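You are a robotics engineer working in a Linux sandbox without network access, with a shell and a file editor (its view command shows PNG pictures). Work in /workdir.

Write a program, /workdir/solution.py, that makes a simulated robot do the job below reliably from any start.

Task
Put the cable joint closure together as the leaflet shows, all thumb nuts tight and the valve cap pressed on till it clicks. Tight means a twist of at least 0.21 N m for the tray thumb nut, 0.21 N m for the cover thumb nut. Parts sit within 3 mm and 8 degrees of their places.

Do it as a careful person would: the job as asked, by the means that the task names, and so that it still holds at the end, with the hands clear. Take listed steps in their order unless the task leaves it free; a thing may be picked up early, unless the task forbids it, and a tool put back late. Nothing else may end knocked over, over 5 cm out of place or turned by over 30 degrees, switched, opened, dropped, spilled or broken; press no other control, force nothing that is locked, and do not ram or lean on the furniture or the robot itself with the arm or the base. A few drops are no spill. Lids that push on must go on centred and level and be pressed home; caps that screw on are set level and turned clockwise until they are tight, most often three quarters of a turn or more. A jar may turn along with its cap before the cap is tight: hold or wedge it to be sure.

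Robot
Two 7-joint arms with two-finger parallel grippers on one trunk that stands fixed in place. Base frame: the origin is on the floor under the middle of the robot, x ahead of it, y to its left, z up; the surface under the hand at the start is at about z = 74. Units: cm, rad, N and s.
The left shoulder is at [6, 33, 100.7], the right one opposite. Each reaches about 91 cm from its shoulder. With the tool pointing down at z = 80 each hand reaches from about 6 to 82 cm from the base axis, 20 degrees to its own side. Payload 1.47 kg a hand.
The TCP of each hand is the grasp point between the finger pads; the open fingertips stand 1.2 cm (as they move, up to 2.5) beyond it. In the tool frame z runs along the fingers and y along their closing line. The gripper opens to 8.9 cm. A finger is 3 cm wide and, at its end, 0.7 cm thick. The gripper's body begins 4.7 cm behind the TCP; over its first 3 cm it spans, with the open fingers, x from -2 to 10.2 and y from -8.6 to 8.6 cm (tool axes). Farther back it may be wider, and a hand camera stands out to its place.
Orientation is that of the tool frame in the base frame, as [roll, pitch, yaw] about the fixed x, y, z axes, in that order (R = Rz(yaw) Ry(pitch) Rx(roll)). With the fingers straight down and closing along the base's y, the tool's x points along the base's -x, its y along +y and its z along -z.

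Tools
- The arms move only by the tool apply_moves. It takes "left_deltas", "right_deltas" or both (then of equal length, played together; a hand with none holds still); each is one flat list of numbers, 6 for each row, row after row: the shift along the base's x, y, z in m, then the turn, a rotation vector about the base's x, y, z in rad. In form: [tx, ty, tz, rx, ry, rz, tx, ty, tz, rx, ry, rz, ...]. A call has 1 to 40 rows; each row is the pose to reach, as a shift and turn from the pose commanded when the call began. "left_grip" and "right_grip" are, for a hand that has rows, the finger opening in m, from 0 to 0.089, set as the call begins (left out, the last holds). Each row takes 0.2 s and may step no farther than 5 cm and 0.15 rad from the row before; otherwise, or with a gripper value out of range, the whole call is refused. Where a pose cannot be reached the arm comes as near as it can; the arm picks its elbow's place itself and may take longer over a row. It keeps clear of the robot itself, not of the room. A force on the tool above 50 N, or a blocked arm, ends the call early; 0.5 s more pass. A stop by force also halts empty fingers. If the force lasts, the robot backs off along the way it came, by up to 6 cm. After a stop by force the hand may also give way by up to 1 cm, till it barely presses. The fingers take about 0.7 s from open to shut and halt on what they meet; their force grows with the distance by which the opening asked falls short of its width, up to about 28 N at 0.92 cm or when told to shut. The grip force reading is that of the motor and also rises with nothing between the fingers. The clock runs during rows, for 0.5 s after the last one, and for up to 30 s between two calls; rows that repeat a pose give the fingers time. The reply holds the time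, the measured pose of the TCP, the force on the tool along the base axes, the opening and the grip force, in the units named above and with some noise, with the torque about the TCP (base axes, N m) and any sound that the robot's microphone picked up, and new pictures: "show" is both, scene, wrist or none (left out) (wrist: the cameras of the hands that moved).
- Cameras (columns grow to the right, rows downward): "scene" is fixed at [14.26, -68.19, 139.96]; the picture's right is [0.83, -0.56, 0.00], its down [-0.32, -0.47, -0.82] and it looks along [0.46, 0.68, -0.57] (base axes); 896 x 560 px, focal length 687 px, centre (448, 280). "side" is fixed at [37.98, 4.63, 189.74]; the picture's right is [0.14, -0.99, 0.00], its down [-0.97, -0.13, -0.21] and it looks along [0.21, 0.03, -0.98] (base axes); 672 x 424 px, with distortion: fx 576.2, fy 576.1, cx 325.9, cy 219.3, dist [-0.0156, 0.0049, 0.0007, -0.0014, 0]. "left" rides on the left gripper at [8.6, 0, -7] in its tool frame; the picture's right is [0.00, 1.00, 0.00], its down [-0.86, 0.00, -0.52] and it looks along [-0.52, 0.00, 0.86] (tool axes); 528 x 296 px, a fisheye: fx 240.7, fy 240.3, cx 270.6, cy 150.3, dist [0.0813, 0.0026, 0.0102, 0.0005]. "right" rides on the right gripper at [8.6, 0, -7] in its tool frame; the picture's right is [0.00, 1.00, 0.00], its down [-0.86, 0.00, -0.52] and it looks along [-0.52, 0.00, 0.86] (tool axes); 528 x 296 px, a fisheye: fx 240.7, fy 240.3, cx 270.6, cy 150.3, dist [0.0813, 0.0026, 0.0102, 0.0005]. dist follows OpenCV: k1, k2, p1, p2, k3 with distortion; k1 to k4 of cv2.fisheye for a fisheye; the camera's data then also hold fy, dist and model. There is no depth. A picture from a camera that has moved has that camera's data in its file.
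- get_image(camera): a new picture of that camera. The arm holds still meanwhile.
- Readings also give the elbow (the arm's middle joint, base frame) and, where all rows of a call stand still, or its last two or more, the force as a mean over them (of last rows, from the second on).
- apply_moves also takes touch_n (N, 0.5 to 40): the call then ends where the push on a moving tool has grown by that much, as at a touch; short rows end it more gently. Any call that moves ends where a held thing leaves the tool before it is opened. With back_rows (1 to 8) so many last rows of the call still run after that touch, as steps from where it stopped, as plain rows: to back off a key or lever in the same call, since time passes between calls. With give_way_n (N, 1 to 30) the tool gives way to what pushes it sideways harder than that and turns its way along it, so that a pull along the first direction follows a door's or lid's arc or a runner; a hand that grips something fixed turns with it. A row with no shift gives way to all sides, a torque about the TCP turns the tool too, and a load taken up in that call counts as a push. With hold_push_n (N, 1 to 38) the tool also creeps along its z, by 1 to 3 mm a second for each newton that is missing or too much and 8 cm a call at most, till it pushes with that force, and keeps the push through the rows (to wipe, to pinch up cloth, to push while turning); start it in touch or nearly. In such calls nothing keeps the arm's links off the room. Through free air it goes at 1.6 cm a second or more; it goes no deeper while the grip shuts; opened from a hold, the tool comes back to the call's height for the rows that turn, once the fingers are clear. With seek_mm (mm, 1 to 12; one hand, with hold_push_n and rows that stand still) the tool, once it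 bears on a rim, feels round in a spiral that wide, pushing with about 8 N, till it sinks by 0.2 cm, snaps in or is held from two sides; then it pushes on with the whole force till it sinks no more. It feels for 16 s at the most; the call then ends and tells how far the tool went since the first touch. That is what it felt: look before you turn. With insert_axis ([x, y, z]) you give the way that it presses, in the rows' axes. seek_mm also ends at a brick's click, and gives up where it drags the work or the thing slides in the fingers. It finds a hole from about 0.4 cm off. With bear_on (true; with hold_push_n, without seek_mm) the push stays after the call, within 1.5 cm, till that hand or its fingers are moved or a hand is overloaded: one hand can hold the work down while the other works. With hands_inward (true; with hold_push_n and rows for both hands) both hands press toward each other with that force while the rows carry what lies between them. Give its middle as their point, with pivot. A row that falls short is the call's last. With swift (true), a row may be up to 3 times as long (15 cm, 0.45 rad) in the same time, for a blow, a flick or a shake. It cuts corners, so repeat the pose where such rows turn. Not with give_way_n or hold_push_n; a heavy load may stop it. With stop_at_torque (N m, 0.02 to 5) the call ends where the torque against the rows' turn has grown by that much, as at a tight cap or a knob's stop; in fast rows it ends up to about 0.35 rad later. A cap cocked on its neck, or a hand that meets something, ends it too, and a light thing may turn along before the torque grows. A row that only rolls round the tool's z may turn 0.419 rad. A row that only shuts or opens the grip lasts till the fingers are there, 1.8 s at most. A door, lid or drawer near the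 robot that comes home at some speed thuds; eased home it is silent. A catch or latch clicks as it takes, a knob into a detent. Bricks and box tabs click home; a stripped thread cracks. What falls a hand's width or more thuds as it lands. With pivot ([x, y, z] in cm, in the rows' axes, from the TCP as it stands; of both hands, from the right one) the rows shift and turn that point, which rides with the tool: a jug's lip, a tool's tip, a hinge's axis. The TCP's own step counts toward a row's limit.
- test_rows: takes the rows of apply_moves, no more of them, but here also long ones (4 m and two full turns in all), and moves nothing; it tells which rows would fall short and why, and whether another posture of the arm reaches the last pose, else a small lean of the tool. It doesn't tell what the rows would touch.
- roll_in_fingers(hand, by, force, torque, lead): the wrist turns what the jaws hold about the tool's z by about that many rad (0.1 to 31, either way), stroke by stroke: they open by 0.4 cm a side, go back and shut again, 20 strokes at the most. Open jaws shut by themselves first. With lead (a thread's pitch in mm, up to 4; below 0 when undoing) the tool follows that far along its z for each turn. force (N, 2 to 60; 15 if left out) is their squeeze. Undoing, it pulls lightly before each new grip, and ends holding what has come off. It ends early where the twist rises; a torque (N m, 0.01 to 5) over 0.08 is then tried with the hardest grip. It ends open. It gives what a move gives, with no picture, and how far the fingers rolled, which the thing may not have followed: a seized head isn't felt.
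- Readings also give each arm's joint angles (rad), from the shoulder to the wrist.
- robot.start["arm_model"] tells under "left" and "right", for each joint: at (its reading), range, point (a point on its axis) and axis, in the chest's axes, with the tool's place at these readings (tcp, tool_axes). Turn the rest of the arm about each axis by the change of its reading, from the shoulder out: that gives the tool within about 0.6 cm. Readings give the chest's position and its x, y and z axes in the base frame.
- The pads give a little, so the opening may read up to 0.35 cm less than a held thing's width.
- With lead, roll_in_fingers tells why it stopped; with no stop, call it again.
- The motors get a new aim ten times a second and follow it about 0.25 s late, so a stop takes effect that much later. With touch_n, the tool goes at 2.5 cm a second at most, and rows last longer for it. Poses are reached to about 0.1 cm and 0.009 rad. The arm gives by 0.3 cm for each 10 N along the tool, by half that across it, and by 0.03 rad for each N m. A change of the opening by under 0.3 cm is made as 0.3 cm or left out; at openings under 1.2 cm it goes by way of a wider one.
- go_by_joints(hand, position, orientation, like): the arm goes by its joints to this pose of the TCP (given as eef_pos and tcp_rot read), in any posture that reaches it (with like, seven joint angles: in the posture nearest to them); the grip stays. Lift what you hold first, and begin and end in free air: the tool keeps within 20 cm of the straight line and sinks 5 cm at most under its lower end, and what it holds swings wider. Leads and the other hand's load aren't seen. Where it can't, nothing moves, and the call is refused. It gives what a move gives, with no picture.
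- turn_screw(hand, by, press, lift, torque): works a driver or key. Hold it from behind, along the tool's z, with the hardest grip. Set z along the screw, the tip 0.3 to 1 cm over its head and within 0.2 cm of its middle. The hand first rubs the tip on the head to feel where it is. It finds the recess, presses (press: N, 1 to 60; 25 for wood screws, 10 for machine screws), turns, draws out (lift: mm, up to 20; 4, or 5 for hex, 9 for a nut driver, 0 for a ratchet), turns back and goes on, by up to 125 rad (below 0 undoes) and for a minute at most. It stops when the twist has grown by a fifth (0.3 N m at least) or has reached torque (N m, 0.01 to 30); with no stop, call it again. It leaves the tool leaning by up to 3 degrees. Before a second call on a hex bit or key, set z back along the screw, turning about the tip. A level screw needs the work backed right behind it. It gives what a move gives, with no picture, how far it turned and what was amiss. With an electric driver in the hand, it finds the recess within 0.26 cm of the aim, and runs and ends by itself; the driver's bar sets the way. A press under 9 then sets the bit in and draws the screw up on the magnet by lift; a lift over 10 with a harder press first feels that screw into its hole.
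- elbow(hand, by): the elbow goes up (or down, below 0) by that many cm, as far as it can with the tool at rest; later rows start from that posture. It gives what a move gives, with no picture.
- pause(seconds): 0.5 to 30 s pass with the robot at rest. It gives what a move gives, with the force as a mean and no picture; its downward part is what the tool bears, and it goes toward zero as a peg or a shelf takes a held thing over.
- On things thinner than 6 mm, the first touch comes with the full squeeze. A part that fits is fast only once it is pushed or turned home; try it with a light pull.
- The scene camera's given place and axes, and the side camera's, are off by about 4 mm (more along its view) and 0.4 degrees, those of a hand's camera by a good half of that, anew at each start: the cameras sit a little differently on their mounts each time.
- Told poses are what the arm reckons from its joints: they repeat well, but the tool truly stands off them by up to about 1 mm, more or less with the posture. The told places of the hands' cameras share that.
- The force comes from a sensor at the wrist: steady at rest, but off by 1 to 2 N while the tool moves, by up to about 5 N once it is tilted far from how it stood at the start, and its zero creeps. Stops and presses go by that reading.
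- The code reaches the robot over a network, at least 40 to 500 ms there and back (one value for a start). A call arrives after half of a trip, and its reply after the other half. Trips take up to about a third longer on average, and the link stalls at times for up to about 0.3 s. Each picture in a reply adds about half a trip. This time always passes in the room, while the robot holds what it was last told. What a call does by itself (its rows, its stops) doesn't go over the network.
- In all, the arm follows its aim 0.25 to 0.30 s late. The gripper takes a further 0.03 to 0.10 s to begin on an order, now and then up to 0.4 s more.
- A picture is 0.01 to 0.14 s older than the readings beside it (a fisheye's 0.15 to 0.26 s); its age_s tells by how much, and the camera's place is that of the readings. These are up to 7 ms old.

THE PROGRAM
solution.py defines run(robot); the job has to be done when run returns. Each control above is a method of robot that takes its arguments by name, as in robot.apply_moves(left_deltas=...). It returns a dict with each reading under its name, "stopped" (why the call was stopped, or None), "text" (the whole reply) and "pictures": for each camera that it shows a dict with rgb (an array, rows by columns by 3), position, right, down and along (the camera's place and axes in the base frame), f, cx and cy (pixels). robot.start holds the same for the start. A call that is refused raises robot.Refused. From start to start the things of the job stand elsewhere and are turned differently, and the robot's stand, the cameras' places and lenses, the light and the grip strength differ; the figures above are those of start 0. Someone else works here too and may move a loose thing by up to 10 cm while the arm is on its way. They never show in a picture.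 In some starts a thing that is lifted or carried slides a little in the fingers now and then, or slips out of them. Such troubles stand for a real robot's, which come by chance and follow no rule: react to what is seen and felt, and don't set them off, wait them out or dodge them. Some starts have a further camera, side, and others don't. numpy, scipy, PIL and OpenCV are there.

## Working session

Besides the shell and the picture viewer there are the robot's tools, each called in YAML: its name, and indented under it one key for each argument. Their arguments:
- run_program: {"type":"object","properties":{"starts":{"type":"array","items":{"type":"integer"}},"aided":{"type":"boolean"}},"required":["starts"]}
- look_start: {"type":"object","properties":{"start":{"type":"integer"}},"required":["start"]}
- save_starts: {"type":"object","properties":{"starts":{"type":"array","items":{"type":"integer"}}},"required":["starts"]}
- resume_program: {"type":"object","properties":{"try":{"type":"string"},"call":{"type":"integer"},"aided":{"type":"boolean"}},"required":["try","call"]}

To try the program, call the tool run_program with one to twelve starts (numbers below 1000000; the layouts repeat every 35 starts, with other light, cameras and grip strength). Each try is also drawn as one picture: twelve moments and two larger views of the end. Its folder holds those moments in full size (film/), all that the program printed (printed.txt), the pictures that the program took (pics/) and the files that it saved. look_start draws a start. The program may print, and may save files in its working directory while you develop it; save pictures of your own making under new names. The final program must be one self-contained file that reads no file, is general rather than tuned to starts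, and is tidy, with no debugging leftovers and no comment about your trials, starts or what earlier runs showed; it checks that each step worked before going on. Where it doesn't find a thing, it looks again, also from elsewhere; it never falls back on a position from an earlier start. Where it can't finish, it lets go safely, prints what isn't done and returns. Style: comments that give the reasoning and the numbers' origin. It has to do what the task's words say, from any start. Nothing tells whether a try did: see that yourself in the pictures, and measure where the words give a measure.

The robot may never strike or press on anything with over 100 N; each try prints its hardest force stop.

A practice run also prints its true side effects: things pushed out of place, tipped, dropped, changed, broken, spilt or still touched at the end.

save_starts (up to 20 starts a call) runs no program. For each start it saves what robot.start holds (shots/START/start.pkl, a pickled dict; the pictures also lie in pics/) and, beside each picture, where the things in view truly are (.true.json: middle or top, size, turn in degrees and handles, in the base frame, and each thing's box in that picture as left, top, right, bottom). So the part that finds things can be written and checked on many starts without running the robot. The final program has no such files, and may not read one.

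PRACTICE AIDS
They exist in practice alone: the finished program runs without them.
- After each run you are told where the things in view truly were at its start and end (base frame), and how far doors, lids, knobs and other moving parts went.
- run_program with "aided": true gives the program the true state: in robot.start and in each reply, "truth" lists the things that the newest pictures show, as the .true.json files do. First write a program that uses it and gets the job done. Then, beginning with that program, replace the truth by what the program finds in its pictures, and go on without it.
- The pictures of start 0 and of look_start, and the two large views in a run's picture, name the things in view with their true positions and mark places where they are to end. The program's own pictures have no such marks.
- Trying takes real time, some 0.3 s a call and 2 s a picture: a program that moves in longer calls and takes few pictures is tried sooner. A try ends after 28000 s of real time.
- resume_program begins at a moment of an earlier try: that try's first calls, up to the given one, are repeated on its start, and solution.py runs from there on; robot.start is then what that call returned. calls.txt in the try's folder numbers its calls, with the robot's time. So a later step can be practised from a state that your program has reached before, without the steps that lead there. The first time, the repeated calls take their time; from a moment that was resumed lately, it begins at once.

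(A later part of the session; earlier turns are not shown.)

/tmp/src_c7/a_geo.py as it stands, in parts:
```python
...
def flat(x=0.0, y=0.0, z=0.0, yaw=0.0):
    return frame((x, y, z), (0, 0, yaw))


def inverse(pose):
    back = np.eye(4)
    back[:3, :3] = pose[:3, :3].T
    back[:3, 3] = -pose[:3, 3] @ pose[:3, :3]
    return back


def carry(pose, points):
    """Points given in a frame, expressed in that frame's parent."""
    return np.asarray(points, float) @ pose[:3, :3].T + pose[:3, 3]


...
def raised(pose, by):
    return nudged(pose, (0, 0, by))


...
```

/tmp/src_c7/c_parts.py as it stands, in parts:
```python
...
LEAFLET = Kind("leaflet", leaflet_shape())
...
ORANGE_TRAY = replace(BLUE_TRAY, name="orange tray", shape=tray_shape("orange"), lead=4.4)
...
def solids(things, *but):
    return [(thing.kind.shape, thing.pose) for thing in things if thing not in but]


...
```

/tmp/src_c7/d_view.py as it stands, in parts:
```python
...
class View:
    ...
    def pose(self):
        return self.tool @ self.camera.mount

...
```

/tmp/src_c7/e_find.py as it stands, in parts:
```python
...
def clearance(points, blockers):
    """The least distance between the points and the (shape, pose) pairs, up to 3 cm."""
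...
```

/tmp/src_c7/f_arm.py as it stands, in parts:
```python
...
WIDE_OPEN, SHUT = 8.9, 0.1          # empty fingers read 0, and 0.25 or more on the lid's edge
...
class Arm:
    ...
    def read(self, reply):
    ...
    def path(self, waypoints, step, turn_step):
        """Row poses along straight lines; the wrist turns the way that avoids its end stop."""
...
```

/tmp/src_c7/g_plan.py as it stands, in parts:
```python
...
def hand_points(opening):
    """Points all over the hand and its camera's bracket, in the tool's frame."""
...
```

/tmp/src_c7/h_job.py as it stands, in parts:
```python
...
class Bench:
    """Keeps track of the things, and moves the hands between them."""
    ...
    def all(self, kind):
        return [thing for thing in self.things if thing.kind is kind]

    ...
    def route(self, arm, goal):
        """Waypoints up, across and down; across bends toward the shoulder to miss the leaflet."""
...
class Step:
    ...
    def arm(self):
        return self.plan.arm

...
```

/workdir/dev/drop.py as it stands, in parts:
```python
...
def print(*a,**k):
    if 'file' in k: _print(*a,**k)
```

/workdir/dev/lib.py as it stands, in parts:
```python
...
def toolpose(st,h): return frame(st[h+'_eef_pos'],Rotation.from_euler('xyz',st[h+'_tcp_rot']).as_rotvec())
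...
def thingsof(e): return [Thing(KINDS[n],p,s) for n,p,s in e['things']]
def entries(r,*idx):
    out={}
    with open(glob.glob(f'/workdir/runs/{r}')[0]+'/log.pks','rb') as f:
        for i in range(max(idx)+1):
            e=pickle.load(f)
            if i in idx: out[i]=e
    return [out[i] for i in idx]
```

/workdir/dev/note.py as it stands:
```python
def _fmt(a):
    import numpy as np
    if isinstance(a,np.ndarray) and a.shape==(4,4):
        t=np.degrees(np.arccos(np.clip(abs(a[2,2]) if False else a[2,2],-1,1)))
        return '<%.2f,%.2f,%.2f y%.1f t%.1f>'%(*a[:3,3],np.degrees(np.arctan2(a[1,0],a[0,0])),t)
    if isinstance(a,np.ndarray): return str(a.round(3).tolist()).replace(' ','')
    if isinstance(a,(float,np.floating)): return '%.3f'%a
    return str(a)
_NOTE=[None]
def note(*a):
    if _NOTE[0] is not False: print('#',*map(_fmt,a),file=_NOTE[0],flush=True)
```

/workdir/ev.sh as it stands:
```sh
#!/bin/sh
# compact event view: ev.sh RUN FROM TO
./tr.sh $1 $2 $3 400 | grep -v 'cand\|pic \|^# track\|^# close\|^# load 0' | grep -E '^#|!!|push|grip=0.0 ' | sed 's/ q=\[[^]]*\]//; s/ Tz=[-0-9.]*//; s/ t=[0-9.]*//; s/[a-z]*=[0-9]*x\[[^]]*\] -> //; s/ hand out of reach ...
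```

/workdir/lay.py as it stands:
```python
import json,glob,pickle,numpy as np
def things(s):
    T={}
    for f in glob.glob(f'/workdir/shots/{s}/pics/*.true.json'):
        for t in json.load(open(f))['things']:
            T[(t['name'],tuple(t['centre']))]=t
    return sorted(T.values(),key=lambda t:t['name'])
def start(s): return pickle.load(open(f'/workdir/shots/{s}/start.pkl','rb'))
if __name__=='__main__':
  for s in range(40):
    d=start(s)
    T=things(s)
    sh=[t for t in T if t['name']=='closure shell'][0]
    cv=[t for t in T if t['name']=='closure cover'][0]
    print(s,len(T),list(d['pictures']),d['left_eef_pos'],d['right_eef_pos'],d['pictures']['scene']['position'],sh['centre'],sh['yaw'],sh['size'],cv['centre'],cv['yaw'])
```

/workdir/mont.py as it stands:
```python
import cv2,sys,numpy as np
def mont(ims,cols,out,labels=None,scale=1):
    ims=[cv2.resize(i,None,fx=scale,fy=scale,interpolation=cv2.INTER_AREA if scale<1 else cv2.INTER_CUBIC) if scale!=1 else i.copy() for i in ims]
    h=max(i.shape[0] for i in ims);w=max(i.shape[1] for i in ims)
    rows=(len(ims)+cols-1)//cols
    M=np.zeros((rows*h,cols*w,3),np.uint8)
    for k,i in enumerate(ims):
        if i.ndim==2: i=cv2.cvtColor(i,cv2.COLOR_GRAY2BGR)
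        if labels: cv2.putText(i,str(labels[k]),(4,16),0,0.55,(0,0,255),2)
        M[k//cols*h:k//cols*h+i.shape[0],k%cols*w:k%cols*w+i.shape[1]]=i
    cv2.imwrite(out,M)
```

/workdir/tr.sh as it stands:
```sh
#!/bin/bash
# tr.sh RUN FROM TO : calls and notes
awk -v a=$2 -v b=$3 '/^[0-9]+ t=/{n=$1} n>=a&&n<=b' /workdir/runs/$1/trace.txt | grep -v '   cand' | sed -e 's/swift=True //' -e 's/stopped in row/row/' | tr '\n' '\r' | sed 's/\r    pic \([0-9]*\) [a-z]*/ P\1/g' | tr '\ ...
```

```bash
cd /workdir && cat dev/lib.py | head -70; ./tr.sh 020_start295 98 106 260; ./tr.sh 020_start288 98 106 260 | grep -v '^# track\|^# load'
```

```text
import glob,pickle,sys,json,os,time
sys.path.insert(0,'/workdir')
exec(open('/workdir/dev/note.py').read())
for f in sorted(glob.glob('/workdir/src/*.py')): exec(compile(open(f).read(),f,'exec'))
from mont import mont
np.set_printoptions(precision=3,suppress=True,linewidth=170)
def toolpose(st,h): return frame(st[h+'_eef_pos'],Rotation.from_euler('xyz',st[h+'_tcp_rot']).as_rotvec())
def loadlog(r):
    if os.path.exists(f'/workdir/runs/{r}/log.pkl'): return pickle.load(open(f'/workdir/runs/{r}/log.pkl','rb'))
    L=[]
    with open(f'/workdir/runs/{r}/log.pks','rb') as f:
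        try:
            while True: L.append(pickle.load(f))
        except (EOFError,pickle.UnpicklingError): return L
def mkviews(L,cams=None):
    cams={} if cams is None else cams; V=[]
    for e in L:
        h=e['cam']
        if h not in('left','right'): continue
        T=toolpose(e['state'],h)
        if h not in cams: cams[h]=Camera(e['pic'],T)
        V.append(View(e['pic']['rgb'],cams[h],T,e['state'][h+'_width']))
    return V
def overlay(view,items,scale=2,blockers=(),crop=None):
    im=cv2.resize(np.clip(view.rgb,0,255).astype(np.uint8)[...,::-1],None,fx=scale,fy=scale,interpolation=cv2.INTER_CUBIC)
    for sh,P in items:
        pts,_=visible_edges(view,sh,P,list(blockers))
        for u,v in view.pixels(carry(P,pts)): cv2.circle(im,(int(((u+.5)*scale-.5)*8),int(((v+.5)*scale-.5)*8)),6,(255,0,255),-1,cv2.LINE_AA,3)
    if crop:
        sh,P=items[0]; c=view.pixels(carry(P,sh.middle))*scale; im=cv2.getRectSubPix(im,(crop,crop),(float(c[0]),float(c[1])))
    return im
KINDS={k.name:k for k in list(globals().values()) if isinstance(k,Kind)}
def viewof(e):
    h=e['cam']; T=toolpose(e['state'],h); c=Camera(e['pic'],T)
    if 'cams' in e: vars(c).update(e['cams'][h])
    return View(e['pic']['rgb'],c,T,e['state'][h+'_width'])
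def thingsof(e): return [Thing(KINDS[n],p,s) for n,p,s in e['things']]
def entries(r,*idx):
    out={}
    with open(glob.glob(f'/workdir/runs/{r}')[0]+'/log.pks','rb') as f:
        for i in range(max(idx)+1):
            e=pickle.load(f)
            if i in idx: out[i]=e
    return [out[i] for i in idx]
98 t=273.8 right_grip=0.06 right=1x[0.0,0.0,0.0,-0.0,0.0,0.0] -> p=[57.4,9.11,77.58] F=[0.4,-0.4,0.5] Tz=0.0 w=5.95 g=0.1 q=[0.8,0.9,-0.2,1.3,0.1,1.0,-1.0]
99 t=275.4 right=5x[-0.01,-0.01,7.0,-0.0,0.0,0.0] -> p=[57.39,9.07,84.27] F=[0.7,-0.4,-0.3] Tz=0.0 w=5.95 g=0.0 q=[0.8,0.8,-0.1,1.2,0.1,1.1,-1.0] P45
# track shell 0.824 <57.35,9.13,74.00 y-86.7 t0.1> [-0.057,-0.026,-0.065]
# seated blue tray 0.888 [0.095,0.068,-0.069] [-0.001,-0.001,0.002]
# PLAN orange tray 0.000 right True 0.700 <82.24,-15.29,74.00 y-1.9 t0.0> <77.03,-15.11,76.69 y-1.9 t165.0> <57.64,3.91,78.88 y93.4 t164.9> 5.400 <57.34,9.12,76.20 y93.3 t0.1>
100 t=278.7 right_grip=0.068 right=11x[17.05,-24.1,2.08,0.21,-0.2,-1.65] -> p=[74.42,-15.01,86.35] F=[0.4,-0.4,-0.2] Tz=-0.02 w=6.77 g=0.1 q=[0.6,0.8,-0.5,1.3,0.4,0.8,0.1] P46
# track orange tray 0.903 <82.18,-15.29,74.00 y-2.1 t0.0> [-0.067,0.002,0.0]
101 t=282.6 touch_n=6 right=5x[1.7,-0.04,-6.57,-0.0,0.0,-0.0] -> p=[76.11,-15.02,79.81] F=[0.3,-0.2,0.1] Tz=-0.03 w=6.77 g=0.0 q=[0.6,1.0,-0.4,1.3,0.4,0.8,0.1] P47
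# track orange tray 0.905 <82.17,-15.31,74.00 y-2.2 t0.0> [-0.004,-0.024,0.0]
# track orange tray 0.936 <82.17,-15.30,73.98 y-2.2 t0.0> [-0.004,0.007,-0.019]
102 t=285.0 touch_n=4 right=8x[0.83,-0.05,-3.12,-0.0,0.0,-0.0] -> p=[76.94,-15.08,76.65] F=[-0.5,-0.6,-0.2] Tz=-0.01 w=6.77 g=0.0 q=[0.6,1.1,-0.5,1.2,0.4,0.7,0.1]
103 t=286.6 right_grip=0.0 right=1x[0.0,0.0,0.0,0.0,0.0,0.0] -> p=[76.94,-15.09,76.63] F=[0.1,-0.5,0.0] Tz=-0.02 w=5.4 g=21.0 q=[0.6,1.1,-0.5,1.2,0.4,0.7,0.1]
# gripped 0.000 [-0.017,0.016,-0.042]
104 t=287.8 right=3x[0.0,0.0,4.0,0.0,0.0,-0.0] -> p=[76.91,-15.09,80.62] F=[0.5,-0.2,-0.4] Tz=-0.03 w=5.4 g=21.1 q=[0.6,1.0,-0.5,1.2,0.4,0.8,0.1]
# load 0.500
105 t=290.9 right=12x[-19.71,26.15,8.36,-0.0,-0.0,1.66] -> p=[57.3,11.08,89.0] F=[0.4,-0.7,-0.6] Tz=0.01 w=5.45 g=20.9 q=[0.7,0.7,-0.0,1.4,0.3,1.0,-1.1] P48
# inhand orange tray 0.007 [0.019,0.06,0.008] -0.007 0.457 0.458 0.789
# SETBACK orange tray it has slid in the fingers
106 t=293.6 right=9x[-21.01,-16.83,0.0,0.01,0.0,0.0] -> p=[36.22,-5.79,88.99] F=[0.6,-0.4,-0.5] Tz=0.01 w=5.45 g=21.0 q=[0.7,-0.2,-0.0,2.5,0.4,0.7,-1.2] P49
# inhand orange tray 0.047 [0.004,0.022,0.016] 0.005 0.709 0.716 0.791
98 t=290.1 right_grip=0.06 right=1x[0.0,0.0,0.0,-0.0,0.0,-0.0] -> p=[57.15,11.83,77.6] F=[0.2,-0.3,0.2] Tz=-0.01 w=5.96 g=0.2 q=[0.7,1.0,-0.0,1.1,0.0,1.0,-0.9]
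99 t=291.9 right=5x[-0.03,0.0,7.0,0.0,0.0,0.0] -> p=[57.15,11.78,84.29] F=[0.7,-0.6,0.3] Tz=-0.01 w=5.96 g=0.0 q=[0.7,0.9,0.0,1.1,-0.0,1.2,-0.8] P45
# seated blue tray 0.881 [0.068,0.011,-0.145] [-0.004,0.001,0.003]
# PLAN orange tray 0.000 right True 0.700 <82.40,-18.17,74.00 y17.0 t0.0> <79.80,-18.97,76.69 y17.0 t165.0> <57.13,9.04,78.84 y90.0 t165.2> 5.400 <57.14,11.75,76.14 y89.9 t0.3>
100 t=295.4 right_grip=0.068 right=11x[20.18,-31.51,2.06,0.23,-0.16,-1.27] -> p=[77.27,-19.74,86.34] F=[0.1,-0.5,0.2] Tz=0.02 w=6.76 g=0.0 q=[0.3,0.8,-0.3,1.2,0.3,0.8,-0.3] P46
101 t=299.5 touch_n=6 right=5x[1.72,0.64,-6.57,-0.0,0.0,-0.01] -> p=[79.02,-19.08,79.74] F=[0.5,-0.2,0.0] Tz=0.01 w=6.76 g=0.1 q=[0.3,1.0,-0.2,1.1,0.3,0.8,-0.3] P47
102 t=302.2 touch_n=4 right=8x[0.75,0.17,-3.2,-0.0,0.0,-0.0] -> p=[79.77,-18.93,76.51] F=[0.6,-0.1,0.3] Tz=0.01 w=6.76 g=0.1 q=[0.3,1.1,-0.2,1.1,0.3,0.8,-0.3]
103 t=304.2 right_grip=0.0 right=1x[0.0,0.0,0.0,-0.0,0.0,0.0] -> p=[79.79,-18.92,76.63] F=[-0.1,-0.2,2.4] Tz=0.01 w=5.4 g=21.0 q=[0.3,1.1,-0.2,1.0,0.3,0.8,-0.2]
# gripped 0.000 [0.013,-0.005,0.061]
104 t=305.6 right=3x[0.0,0.0,4.0,-0.0,0.0,-0.0] -> p=[79.69,-18.9,80.47] F=[0.3,-0.5,-0.7] Tz=0.03 w=5.4 g=20.7 q=[0.3,1.0,-0.2,1.1,0.3,0.8,-0.2]
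105 t=308.8 right=12x[-22.61,32.6,8.46,-0.0,-0.0,1.28] -> p=[57.14,13.66,88.99] F=[1.4,-0.8,-1.1] Tz=-0.03 w=5.44 g=20.4 q=[0.6,0.7,0.1,1.3,0.1,1.0,-1.0] P48
# inhand orange tray -0.053 [-0.083,0.055,0.083] -0.113 0.292 0.283 0.459
106 t=312.6 right=13x[-13.14,-63.68,9.0,-0.2,0.2,-1.56] -> p=[43.97,-50.01,98.02] F=[0.6,-0.4,-0.5] Tz=0.0 w=5.44 g=20.7 q=[0.0,-0.2,-0.4,2.2,-0.1,1.1,-0.3]
```

```bash
cd /workdir && cat plan.py dev/surv.py; sed -n '/^def clearance/,/^def landed/p' src/b_shape.py | head -60; ls dev
```

```text
# planner dry run on the surveyed layouts
exec(open('/workdir/dev/lib.py').read())
import lay
class R:
    start=lay.start(0)
    class Refused(Exception): pass
def bench_of(d):
    S=pickle.load(open(d+'/survey.pkl','rb')); b=Bench(R); b.things=thingsof(S); b.clutter=S['clutter']
    b.all(LEAFLET)[0].pose=pickle.load(open(d+'/leaf.pkl','rb'))
    if not b.all(TRAY_NUT): b.all(COVER_NUT)[0].kind=TRAY_NUT
    E=[-41.5,-56.5,-56.5,-46,-46,-41.5,-46,-61,-41.5,-46,-61,-61,-56.5,-52,-52,-41.5,-56.5,-41.5,-56.5,-46,-52,-61,-61,-52,-56.5,-52,-56.5,-61,-56.5,-61,-52,-46,-50.5,-46,-61]
    b.things.append(Thing(LEAFLET,flat(66,E[int(d[-3:])%35]-32.15,TABLE)))
    return b
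DIRS=sorted(glob.glob('/workdir/runs/01[234]_start*'))
if __name__=='__main__':
  for d in DIRS[int(sys.argv[1])::2]:
    b=bench_of(d); t0=time.time(); out=[]
    for k,seat in STEPS:
        st=Step(b,k,seat); loose=[t for t in b.all(k) if t.seat is None]
        (c,p),t=min(((st.plan_for(t),t) for t in loose),key=lambda x:x[0][0])
        if p is None: out.append(k.name+':NONE')
        elif not p.fits or c>3.6:
            room=clearance(carry(t.pose@p.pick,hand_points(p.width+2*p.air)),solids(b.things,t))
            out.append('%s:%.1f%s%d%s(r%.1f)'%(k.name[:7],c,'F' if p.fits else 'S',round(180-np.degrees(tilt(t.pose@p.pick))),'' if np.allclose(p.pick,p.grasp) else 'skew',room))
        t.seat=seat; t.pose=st.target
    print('%02d'%(int(d[-3:])%35),'%.0fs'%(time.time()-t0),*out,flush=True)
# cached calibrated cameras for the survey runs
import lay
class R:
    start=lay.start(0)
    class Refused(Exception): pass
SURV={int(d[-3:])%35:d for d in sorted(glob.glob('/workdir/runs/01[234]_start*'))}
def surveyed(n):
    d=SURV[n]; cams={}; V=mkviews(loadlog(os.path.basename(d)),cams)[:16]; S=thingsof(pickle.load(open(d+'/survey.pkl','rb')))
    if not os.path.exists(d+'/cams.pkl'):
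        P=S[0].pose
        for h,c in cams.items():
            for _ in range(2): calibrate(c,SHELL.shape,P,best_views([v for v in V if v.camera is c],SHELL.shape,P,6))
        pickle.dump({h:{k:vars(c)[k] for k in('mount','focal','centre')} for h,c in cams.items()},open(d+'/cams.pkl','wb'))
    for h,c in pickle.load(open(d+'/cams.pkl','rb')).items(): vars(cams[h]).update(c)
    return V,S
base0.py
caselib.py
cases.py
col.py
drop.py
e1.py
e2.py
e3.py
e4.py
e5.py
ed.py
lib.py
m1.py
m2.py
meas.py
note.py
spy.py
surv.py
tri.py
x.py
```

```bash
cd /workdir && cat > dev/e6.py <<'EOF'
exec(open('/workdir/dev/lib.py').read())
exec(open('/workdir/dev/surv.py').read())
for r in ('020_start295','020_start288'):
    a,b=entries(r,47,48); T=thingsof(a); B=Bench(R); B.things=T; arm=B.arms[1]
    print([ (t.kind.name,t.pose[:3,3], np.degrees(np.arctan2(t.pose[1,0],t.pose[0,0]))) for t in B.all(LEAFLET)])
    tray=B.all(ORANGE_TRAY)[0]
    arm.read(a['state']); pick=arm.pose@flat(z=3.2); arm.aim=raised(pick,4)
    load=carry(inverse(pick)@tray.pose,tray.kind.shape.points)
    goal=toolpose(b['state'],'right')
    for row in arm.path(B.route(arm,goal),3,0.3):
        print(row[:3,3],'hand %.1f load %.1f'%(clearance(carry(row,hand_points(WIDE_OPEN)),solids(B.all(LEAFLET))),clearance(carry(row,load),solids(B.all(LEAFLET)))))
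EOF
python3 dev/e6.py 2>&1 | grep -v '^#' | head -50; grep -n 'def clearance' -A32 src/*.py | cut -d- -f3- | head -60
```

```text
[('leaflet', array([78.218, 11.069, 74.   ]), np.float64(0.05093541028827521)), ('leaflet', array([ 66.  , -73.65,  74.  ]), np.float64(0.0))]
[ 76.945 -15.044  83.481] hand 2.9 load 2.6
[ 76.945 -15.044  86.24 ] hand 3.0 load 2.6
[ 76.945 -15.044  89.   ] hand 3.0 load 2.7
[ 75.159 -12.669  89.   ] hand 3.0 load -1.1
[ 73.373 -10.294  89.   ] hand 3.0 load 0.0
[71.587 -7.919 89.   ] hand 3.0 load 1.1
[69.801 -5.544 89.   ] hand 3.0 load 3.0
[68.015 -3.17  89.   ] hand 3.0 load 3.0
[66.229 -0.795 89.   ] hand 3.0 load 3.0
[64.444  1.58  89.   ] hand 3.0 load 3.0
[62.658  3.955 89.   ] hand 3.0 load 3.0
[60.872  6.33  89.   ] hand 3.0 load 3.0
[59.086  8.705 89.   ] hand 3.0 load 3.0
[57.3  11.08 89.  ] hand 3.0 load 3.0
[57.3  11.08 89.  ] hand 3.0 load 3.0
[('leaflet', array([77.818, 11.476, 74.   ]), np.float64(-0.2829007718949287)), ('leaflet', array([ 66.  , -73.65,  74.  ]), np.float64(0.0))]
[ 79.828 -18.835  83.436] hand 3.0 load 3.0
[ 79.828 -18.835  86.218] hand 3.0 load 3.0
[ 79.828 -18.835  89.   ] hand 3.0 load 3.0
[ 78.207 -16.514  89.   ] hand 3.0 load 0.8
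[ 76.587 -14.193  89.   ] hand 3.0 load 0.2
[ 74.966 -11.872  89.   ] hand 3.0 load 0.8
[73.346 -9.551 89.   ] hand 3.0 load 1.9
[71.725 -7.23  89.   ] hand 3.0 load 3.0
[70.105 -4.909 89.   ] hand 3.0 load 3.0
[68.484 -2.588 89.   ] hand 3.0 load 3.0
[66.863 -0.266 89.   ] hand 3.0 load 3.0
[65.243  2.055 89.   ] hand 3.0 load 3.0
[63.622  4.376 89.   ] hand 3.0 load 3.0
[62.002  6.697 89.   ] hand 3.0 load 3.0
[60.381  9.018 89.   ] hand 3.0 load 3.0
[58.761 11.339 89.   ] hand 3.0 load 3.0
[57.14 13.66 89.  ] hand 3.0 load 3.0
[57.14 13.66 88.99] hand 3.0 load 3.0
src/e_find.py:172:def clearance(points, blockers):
    """The least distance between the points and the (shape, pose) pairs, up to 3 cm."""
    least = 3.0
    for shape, pose in blockers:
        local = carry(inverse(pose), points)
        local = local[shape.box_distance(local) < least]
        if len(local):
            least = min(least, shape.distance(local).min())
    return least


def hindrance(points, way, blockers, grown):
    """How far points that come along this direction have gone past the first thing in their way."""
    depth, eye = 0.0, points.mean(0) - 1000 * np.array(way)     # from 10 m the rays are parallel
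    for shape, pose in blockers:
        local = carry(inverse(pose), points)
        local = local[shape.box_distance(local) < 3]
        if len(local):
            entry = shape.entry(carry(inverse(pose), eye), local, grown).min()
            depth = max(depth, 1000 * (1 - entry))
    return depth


def level_shifts(half, steps=5):
    return grid(*[np.linspace(-half, half, 2 * steps + 1)] * 2, [0.0])


def best_fit(shape, guesses, views, blockers, freedom):
    """Quality and pose of the best of the guesses, once each is fitted to the edges."""
    poses = [refine(shape, guess, views, blockers, freedom) for guess in guesses]
    scores = [quality(shape, pose, views, blockers) for pose in poses]
    return max(scores), poses[np.argmax(scores)]
```

```bash
cd /workdir && cat runs/01[5-9]*/trace.txt runs/020*/trace.txt | grep -o '!!.*' | sed 's/[0-9.]\+/N/g; s/left\|right/H/g' | cut -c1-200 | sort | uniq -c | sort -rn | head -20; ./ev.sh 020_start302 92 126 200
```

```text
   2876 !! stops so far: N, the hardest at N N
    790 !! stopped in row N (H hand): touch
    579 !! H hand out of reach, approached as far as the arm can: row N
    188 !! H hand out of reach, approached as far as the arm can: row N / stops so far: N, the hardest at N N
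    183 !! stops so far: N, the hardest at N N / stopped in row N (H hand): touch
    103 !! stopped in row N (H hand): the torque grew by the amount asked
     40 !! stops so far: N, the hardest at N N / stopped in row N (H hand): the force on the tool passed its limit at N N (the readings are from after the stop)
     30 !! H hand out of reach, approached as far as the arm can: row N (row N: the arm would meet the other arm; short by N cm and N rad)
     25 !! H hand out of reach, approached as far as the arm can: row N (row N: the arm is stretched; short by N cm and N rad)
     22 !! heard: snap
     21 !! heard: thud
     18 !! stopped in row N (H hand): the held thing H the tool
     17 !! stops so far: N, the hardest at N N / stopped in row N (H hand): the arm was blocked (hand on something outside)
     16 !! H hand out of reach, approached as far as the arm can: row N (row N: the arm is stretched; short by N cm and N rad) / stops so far: N, the hardest at N N
     11 !! H hand out of reach, approached as far as the arm can: row N (row N: the arm would meet the robot's body; short by N cm and N rad)
      9 !! H hand out of reach, approached as far as the arm can: row N (row N: joint N at its end (N is at the shoulder); short by N cm and N rad)
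      7 !! stops so far: N, the hardest at N N / stopped in row N (H hand): the held thing H the tool
      7 !! heard: thud / stopped in row N (H hand): the held thing H the tool
      4 !! the H tool went since the first touch: [N, N, -N]
      4 !! stops so far: N
94 right_grip=0.0 p=[30.64,-12.47,76.37] F=[-0.5,0.3,0.8] w=5.45 g=27.9
# gripped 0.050 [-0.006,-0.006,-0.008]
# inhand blue tray 0.092 [0.221,0.033,-0.051] 0.058 0.216 0.351 0.504
98 touch_n=4.0 p=[58.65,-8.74,78.0] F=[-0.2,0.3,0.4] w=5.41 g=28.3 !! row 15 : touch
# touch blue tray [0.1,0.014,0.41]
99 hold_push_n=6.0 p=[58.66,-8.71,78.0] F=[-1.2,0.3,5.1] w=5.41 g=27.4
# pressed blue tray [0.114,0.047,0.41] [-1.2,0.3,5.1]
# seated blue tray 0.885 [0.123,0.056,-0.12] [-0.001,0.001,0.005]
# SETBACK blue tray it is not home yet
# PLAN blue tray right True 0.700 <58.62,-8.80,75.09 y-88.7 t0.3> <58.62,-8.79,77.47 y91.3 t179.7> <58.56,-8.67,77.59 y91.0 t179.8> 5.400 <58.56,-8.67,75.21 y-89.0 t0.2>
104 touch_n=4 p=[58.59,-8.85,80.81] F=[-1.3,0.3,0.4] w=6.72 g=0.1 !! row 3 : touch
# SETBACK blue tray the fingers did not close on it
# found again blue tray <58.63,-8.71,75.19 y-88.8 t0.1>
# PLAN blue tray left True 0.700 <58.63,-8.71,75.19 y-88.8 t0.1> <58.63,-8.71,77.57 y-88.8 t179.9> <58.56,-8.66,77.59 y-89.0 t179.8> 5.400 <58.56,-8.67,75.21 y-89.0 t0.2>
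112 touch_n=4 p=[58.78,-8.64,80.91] F=[-0.1,0.1,1.8] w=6.81 g=0.2 !! row 3 : touch
# SETBACK blue tray the fingers did not close on it
114 elbow hand=left by=30 -> p=[58.55,-8.55,85.54] F=[0.6,0.4,0.3] w=6.81 g=0.0 !! left: row 1
# found again blue tray <58.63,-8.75,75.20 y91.3 t0.2>
# PLAN blue tray left True 0.700 <58.63,-8.75,75.20 y91.3 t0.2> <58.52,-3.75,77.58 y-88.7 t179.8> <58.47,-3.67,77.57 y-89.0 t179.8> 5.400 <58.56,-8.67,75.21 y91.0 t0.2>
119 elbow hand=right by=30 -> p=[58.66,-8.55,86.26] F=[-0.7,0.1,0.3] w=8.83 g=0.1 !! right: row 1
123 touch_n=4 p=[58.71,-3.57,80.9] F=[0.3,1.0,2.3] w=6.81 g=0.5 !! row 3 : touch
# SETBACK blue tray the fingers did not close on it
```

```bash
cd /workdir && ./ev.sh 020_start287 118 156 190; echo; ./ev.sh 020_start299 44 60 190;  echo; ./ev.sh 020_start299 112 160 190
```

```text
# inhand green tray 0.090 [0.172,-0.022,0.068] 0.064 0.205 0.345 0.539
121 touch_n=4.0 p=[54.85,-11.81,80.18] F=[0.0,0.4,0.5] w=5.4 g=21.7 !! row 10 : touch
# touch green tray [0.073,-0.049,0.577]
122 hold_push_n=6.0 p=[54.87,-11.8,80.18] F=[-2.1,-0.5,6.2] w=5.4 g=22.0
# pressed green tray [0.096,-0.044,0.577] [-2.1,-0.5,6.2]
# seated green tray 0.873 [-0.021,0.063,0.026] [-0.012,-0.001,0.002]
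# SETBACK green tray it is not home yet
# PLAN green tray right True 0.700 <54.85,-11.71,77.23 y95.1 t0.6> <54.63,-9.20,79.58 y95.1 t179.4> <54.58,-9.26,79.58 y95.0 t180.0> 5.400 <54.79,-11.73,77.20 y95.0 t0.0>
127 touch_n=4 p=[54.66,-9.32,80.99] F=[-0.3,0.8,1.5] w=6.76 g=0.0 !! row 7 : touch
# SETBACK green tray the fingers did not close on it
130 elbow hand=right by=30 -> p=[54.91,-11.83,88.27] F=[0.3,0.2,0.5] w=8.89 g=0.0 !! right: row 1
# found again green tray <54.84,-11.82,77.22 y95.2 t0.0>
# PLAN green tray right True 0.700 <54.84,-11.82,77.22 y95.2 t0.0> <55.07,-14.31,79.60 y95.2 t180.0> <55.01,-14.23,79.58 y95.0 t180.0> 5.400 <54.79,-11.73,77.20 y95.0 t0.0>
135 touch_n=4 p=[55.12,-14.41,81.0] F=[-0.4,0.6,1.1] w=6.76 g=0.1 !! row 7 : touch
# SETBACK green tray the fingers did not close on it
# found again green tray <54.82,-11.85,77.24 y95.1 t0.1>
# PLAN green tray left True 0.700 <54.82,-11.85,77.24 y95.1 t0.1> <54.60,-9.36,79.62 y-84.9 t179.9> <54.57,-9.24,79.58 y-85.0 t180.0> 5.400 <54.79,-11.73,77.20 y95.0 t0.0>
143 touch_n=4 p=[54.6,-9.49,80.84] F=[0.0,-1.0,0.2] w=6.8 g=0.0 !! row 7 : touch
# SETBACK green tray the fingers did not close on it
# found again green tray <54.81,-11.84,77.25 y95.2 t1.7>
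# PLAN green tray right True 0.700 <54.81,-11.84,77.25 y95.2 t1.7> <54.97,-14.33,79.63 y-84.8 t178.3> <54.57,-9.24,79.58 y95.0 t180.0> 5.400 <54.79,-11.73,77.20 y-85.0 t0.0>
152 right_grip=0.0 p=[54.99,-14.35,79.58] F=[0.0,-0.2,0.7] w=5.4 g=21.4
# gripped [-0.002,-0.005,-0.032]
153 hold_push_n=6.0 p=[55.04,-14.33,79.58] F=[-2.9,-1.0,6.5] w=5.4 g=22.2
# pressed green tray [0.082,-0.077,0.052] [-2.9,-1.0,6.5]
# seated green tray 0.833 [0.03,0.072,-0.019] [0.006,0.002,0.002]
# PLAN brown tray right True 0.700 <56.26,-31.98,74.00 y-2.6 t0.0> <61.25,-32.21,76.38 y-2.6 t180.0> <54.30,-6.77,80.62 y95.0 t179.8> 5.400 <54.74,-11.75,78.23 y95.0 t0.2>

45 left_grip=0.0 p=[72.09,12.81,78.07] F=[0.2,0.0,0.3] w=2.04 g=20.0
# gripped 0.040 [-0.0,-0.035,0.011]
# load -0.300
# inhand cable seal 0.008 [0.078,-0.034,-0.017] 0.021 0.537 0.535 0.664
49 touch_n=4.0 p=[57.88,-4.21,80.46] F=[0.6,0.2,0.6] w=2.04 g=20.0 !! row 10 : touch
# touch cable seal [-0.003,0.019,0.019]
50 hold_push_n=26.0 p=[58.25,-4.24,79.2] F=[-3.9,5.9,18.9] w=2.04 g=20.2
# pressed cable seal [0.408,-0.022,-1.241] [-3.9,5.9,18.9]
51 hold_push_n=26.0 p=[58.42,-4.25,77.8] F=[-1.7,4.1,19.1] w=1.99 g=20.0
# pressed cable seal [0.597,-0.05,-2.64] [-1.7,4.1,19.1]
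52 hold_push_n=26.0 p=[58.46,-4.27,77.3] F=[-4.1,7.2,26.0] w=1.99 g=20.1
# pressed cable seal [0.643,-0.057,-3.14] [-4.1,7.2,26.0]
# seated cable seal 0.306 [-0.002,-0.008,0.03] [0.003,0.002,0.003]
# SETBACK cable seal it is not home yet
56 elbow hand=right by=30 -> p=[43.98,-49.96,97.95] F=[-0.2,0.2,-0.1] w=8.88 g=0.1 !! right: row 1

# seated cartridge 0.671 [0.012,-0.017,0.015] [-0.003,0.004,0.0]
# PLAN earth link right True 0.700 <72.42,-19.39,74.00 y-21.2 t0.0> <72.42,-19.39,79.09 y68.8 t180.0> <52.94,18.17,79.80 y6.3 t179.9> 1.200 <52.95,18.17,74.71 y-83.7 t0.1>
117 right_grip=0.0 p=[72.37,-19.43,79.07] F=[0.0,-0.2,0.5] w=1.2 g=20.3
# gripped [-0.011,-0.013,-0.008]
# inhand earth link 0.195 [0.035,-0.01,0.162] -0.060 0.521 0.601 0.597
121 touch_n=4.0 p=[52.91,18.14,80.44] F=[0.3,0.3,0.4] w=1.2 g=19.5 !! row 9 : touch
# touch earth link [0.096,0.013,0.662]
122 hold_push_n=12.0 p=[52.94,18.22,80.42] F=[-2.9,-3.7,12.7] w=1.2 g=19.8
# pressed earth link [0.14,0.119,0.643] [-2.9,-3.7,12.7]
# seated earth link 0.757 [0.062,0.001,-0.047] [-0.002,-0.001,0.009]
# SETBACK earth link it is not home yet
# PLAN earth link left False 0.700 <52.94,18.17,74.61 y-83.0 t0.3> <52.91,18.19,79.70 y-83.0 t179.7> <45.00,40.00,79.09 y-30.0 t180.0> 2.400 <45.00,40.00,74.00 y-30.0 t0.0>
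129 left_grip=0.0 p=[53.05,18.43,79.88] F=[-0.4,-0.5,2.5] w=2.4 g=20.0
# gripped [0.001,-0.007,0.135]
# inhand earth link 0.007 [0.086,-0.008,-0.184] -0.052 0.548 0.549 0.619
133 touch_n=4.0 p=[45.05,40.03,79.08] F=[0.4,0.7,0.5] w=2.4 g=19.4 !! row 23 : touch
# PLAN earth link left True 0.700 <45.00,40.00,74.00 y-30.0 t0.0> <45.00,40.00,79.09 y60.0 t180.0> <52.93,18.12,79.75 y6.5 t179.8> 1.200 <52.94,18.11,74.66 y-83.5 t0.2>
139 left_grip=0.0 p=[45.13,39.81,78.98] F=[0.2,0.2,0.1] w=1.2 g=20.0
# gripped [-0.019,-0.033,-0.014]
# inhand earth link -0.018 [-0.035,-0.021,0.007] -0.006 0.515 0.493 0.539
143 touch_n=4.0 p=[52.94,18.22,80.22] F=[-0.7,0.4,-0.9] w=1.2 g=19.8 !! row 9 : touch
# touch earth link [-0.016,0.008,0.392]
144 hold_push_n=12.0 p=[52.94,18.18,79.76] F=[-6.3,2.2,12.5] w=1.2 g=20.3
# pressed earth link [-0.032,-0.016,-0.068] [-6.3,2.2,12.5]
# seated earth link 0.708 [0.036,-0.005,0.322] [-0.006,-0.0,0.012]
# SETBACK earth link it is not home yet
# PLAN earth link left False 0.700 <53.03,18.24,75.08 y-82.9 t0.5> <53.00,18.27,80.17 y-82.9 t179.5> <45.01,40.00,79.09 y-30.0 t180.0> 2.400 <45.00,40.00,74.00 y-30.0 t0.0>
150 left_grip=0.0 p=[53.08,18.36,80.18] F=[0.6,0.3,0.3] w=2.4 g=20.0
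# gripped [0.023,-0.039,0.044]
# inhand earth link 0.141 [0.026,-0.018,0.128] -0.069 0.451 0.593 0.648
154 touch_n=4.0 p=[45.01,40.02,79.36] F=[0.7,0.4,0.5] w=2.4 g=19.9 !! row 24 : touch
# PLAN earth link left True 0.700 <45.00,40.00,74.00 y-30.0 t0.0> <45.00,40.00,79.09 y60.0 t180.0> <53.00,18.21,79.85 y6.4 t179.6> 1.200 <53.03,18.20,74.75 y-83.6 t0.4>
160 left_grip=0.0 p=[44.98,39.89,78.99] F=[0.3,0.4,0.3] w=1.2 g=19.9
# gripped [0.006,-0.01,-0.011]
```

```bash
cd /workdir && python3 - <<'EOF'
import re,glob,numpy as np
n=0
for d in sorted(glob.glob('runs/0*')):
    try: L=open(d+'/trace.txt').read().split('\n')
    except: continue
    P=[];mv=[];call=0;still=[]
    for l in L:
        m=re.match(r'(\d+) t=',l)
        if m: call=int(m[1])
        m=re.match(r'# track shell ([0-9.]+) <([-0-9.]+),([-0-9.]+),\S+ y(\S+)',l)
        if m and float(m[1])>0.55: P.append([float(m[i]) for i in (2,3,4)])
        if 'not where it was' in l: mv.append((call,l.split()[2]))
        m=re.match(r'# still ([0-9.]+)',l)
        if m and float(m[1])<0.5: still.append(m[1])
    if len(P)>3 or still:
        n+=1; P=np.array(P); print(d[5:],call,P[0][:2] if len(P) else '',np.ptp(P,axis=0).round(1) if len(P) else '',mv[:3],still)
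EOF
```

```text
008_start0 144 [58.73 13.  ] [0.2 0.1 0.3] [(51, 'cable'), (56, 'cable'), (60, 'cable')] []
008_start1 149 [56.1  -4.09] [0.2 0.1 0.5] [] []
008_start14 96 [61.04  1.06] [0.  0.1 0.2] [] []
009_start103 236 [48.01  2.57] [0.2 0.3 0.7] [(205, 'tray')] []
009_start104 305 [56.07 -8.95] [0.3 1.  0.8] [(33, 'cable'), (246, 'tray'), (259, 'tray')] []
009_start109 254 [55.95  5.87] [0.1 0.8 0.3] [(53, 'blanking'), (229, 'tray')] []
009_start111 231 [56.01  6.01] [0.1 0.1 0.4] [(202, 'tray')] []
011_start140 476 [58.7 12.9] [0.2 0.1 0.3] [(179, 'brown'), (219, 'tray'), (447, 'cover')] []
011_start141 360 [55.98 -4.01] [0.1 0.2 0.2] [] []
011_start142 388 [55.85 -4.38] [0.1 0.2 0.3] [] []
011_start143 120 [55.98  5.96] [0.1 0.1 0.1] [] []
013_start190 20   [] ['0.488']
015_start210 419 [58.87 13.17] [0.2 0.3 0.5] [] []
015_start211 392 [55.99 -4.11] [0.3 0.2 1.1] [] []
015_start213 425 [56.06  6.13] [0.2 0.2 0.5] [] []
015_start222 402 [56.04 -4.03] [0.1 0.2 0.6] [(183, 'brown'), (221, 'tray')] []
016_start212 1824 [55.88 -4.34] [0.2 0.  1. ] [(63, 'blanking'), (68, 'blanking'), (74, 'blanking')] []
016_start214 1373 [55.98  5.95] [ 6.8  4.3 19.8] [(116, 'cable'), (121, 'cable'), (137, 'cable')] []
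016_start215 1070 [56.83 14.37] [1.1 0.2 4.5] [(51, 'cable'), (87, 'cable'), (176, 'blanking')] []
016_start216 1455 [64.86  7.12] [1.7 2.1 4.1] [(114, 'cable'), (190, 'cable'), (276, 'blanking')] []
017_start219 354 [56.47  8.71] [0.1 0.1 0.2] [] []
017_start225 416 [57.38  9.04] [0.3 0.2 0.8] [] []
018_start223 395 [56.03  1.05] [1.7 3.2 4.1] [] []
019_start231 413 [61.   -9.05] [0.3 0.2 0.4] [] []
019_start235 384 [59.44 -1.25] [0.2 0.1 0.3] [] []
019_start239 388 [55.34 -8.02] [0.1 0.1 0.4] [] []
019_start244 366 [56.01 -9.03] [0.1 0.2 0.8] [] []
019_start248 368 [56.01  5.99] [0.1 0.2 0.2] [] []
019_start256 477 [61.06 -8.99] [0.5 0.2 0.9] [(56, 'cable')] []
019_start257 391 [55.92 -3.98] [0.2 0.2 0.3] [] []
019_start259 402 [60.99  1.05] [0.2 0.2 0.8] [] []
020_start287 407 [ 54.74 -11.74] [0.2 0.1 0.3] [] []
020_start288 375 [57.26 11.77] [10.2  1.9 22.3] [(155, 'tray'), (275, 'cover'), (322, 'cover')] []
020_start289 395 [56.32  8.79] [0.3 0.2 0.3] [] []
020_start290 343 [55.71 -9.15] [0.2 0.1 0.3] [] []
020_start293 462 [56.04  1.05] [0.1 0.2 0.7] [] []
020_start295 606 [57.28  9.05] [0.2 0.1 1.4] [(160, 'tray')] []
020_start296 400 [56.05 -6.38] [0.1 0.3 0.3] [(23, 'blanking')] []
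020_start297 357 [56.02 11.01] [0.2 0.2 0.6] [] []
020_start298 483 [62.53 -2.68] [ 0.2  0.2 68.9] [] []
020_start299 460 [54.06  8.43] [0.2 0.1 0.4] [] []
020_start300 344 [37.22  1.  ] [0.2 0.1 0.7] [] []
020_start302 208 [58.64 -8.66] [0.3 0.1 0.2] [] []
```

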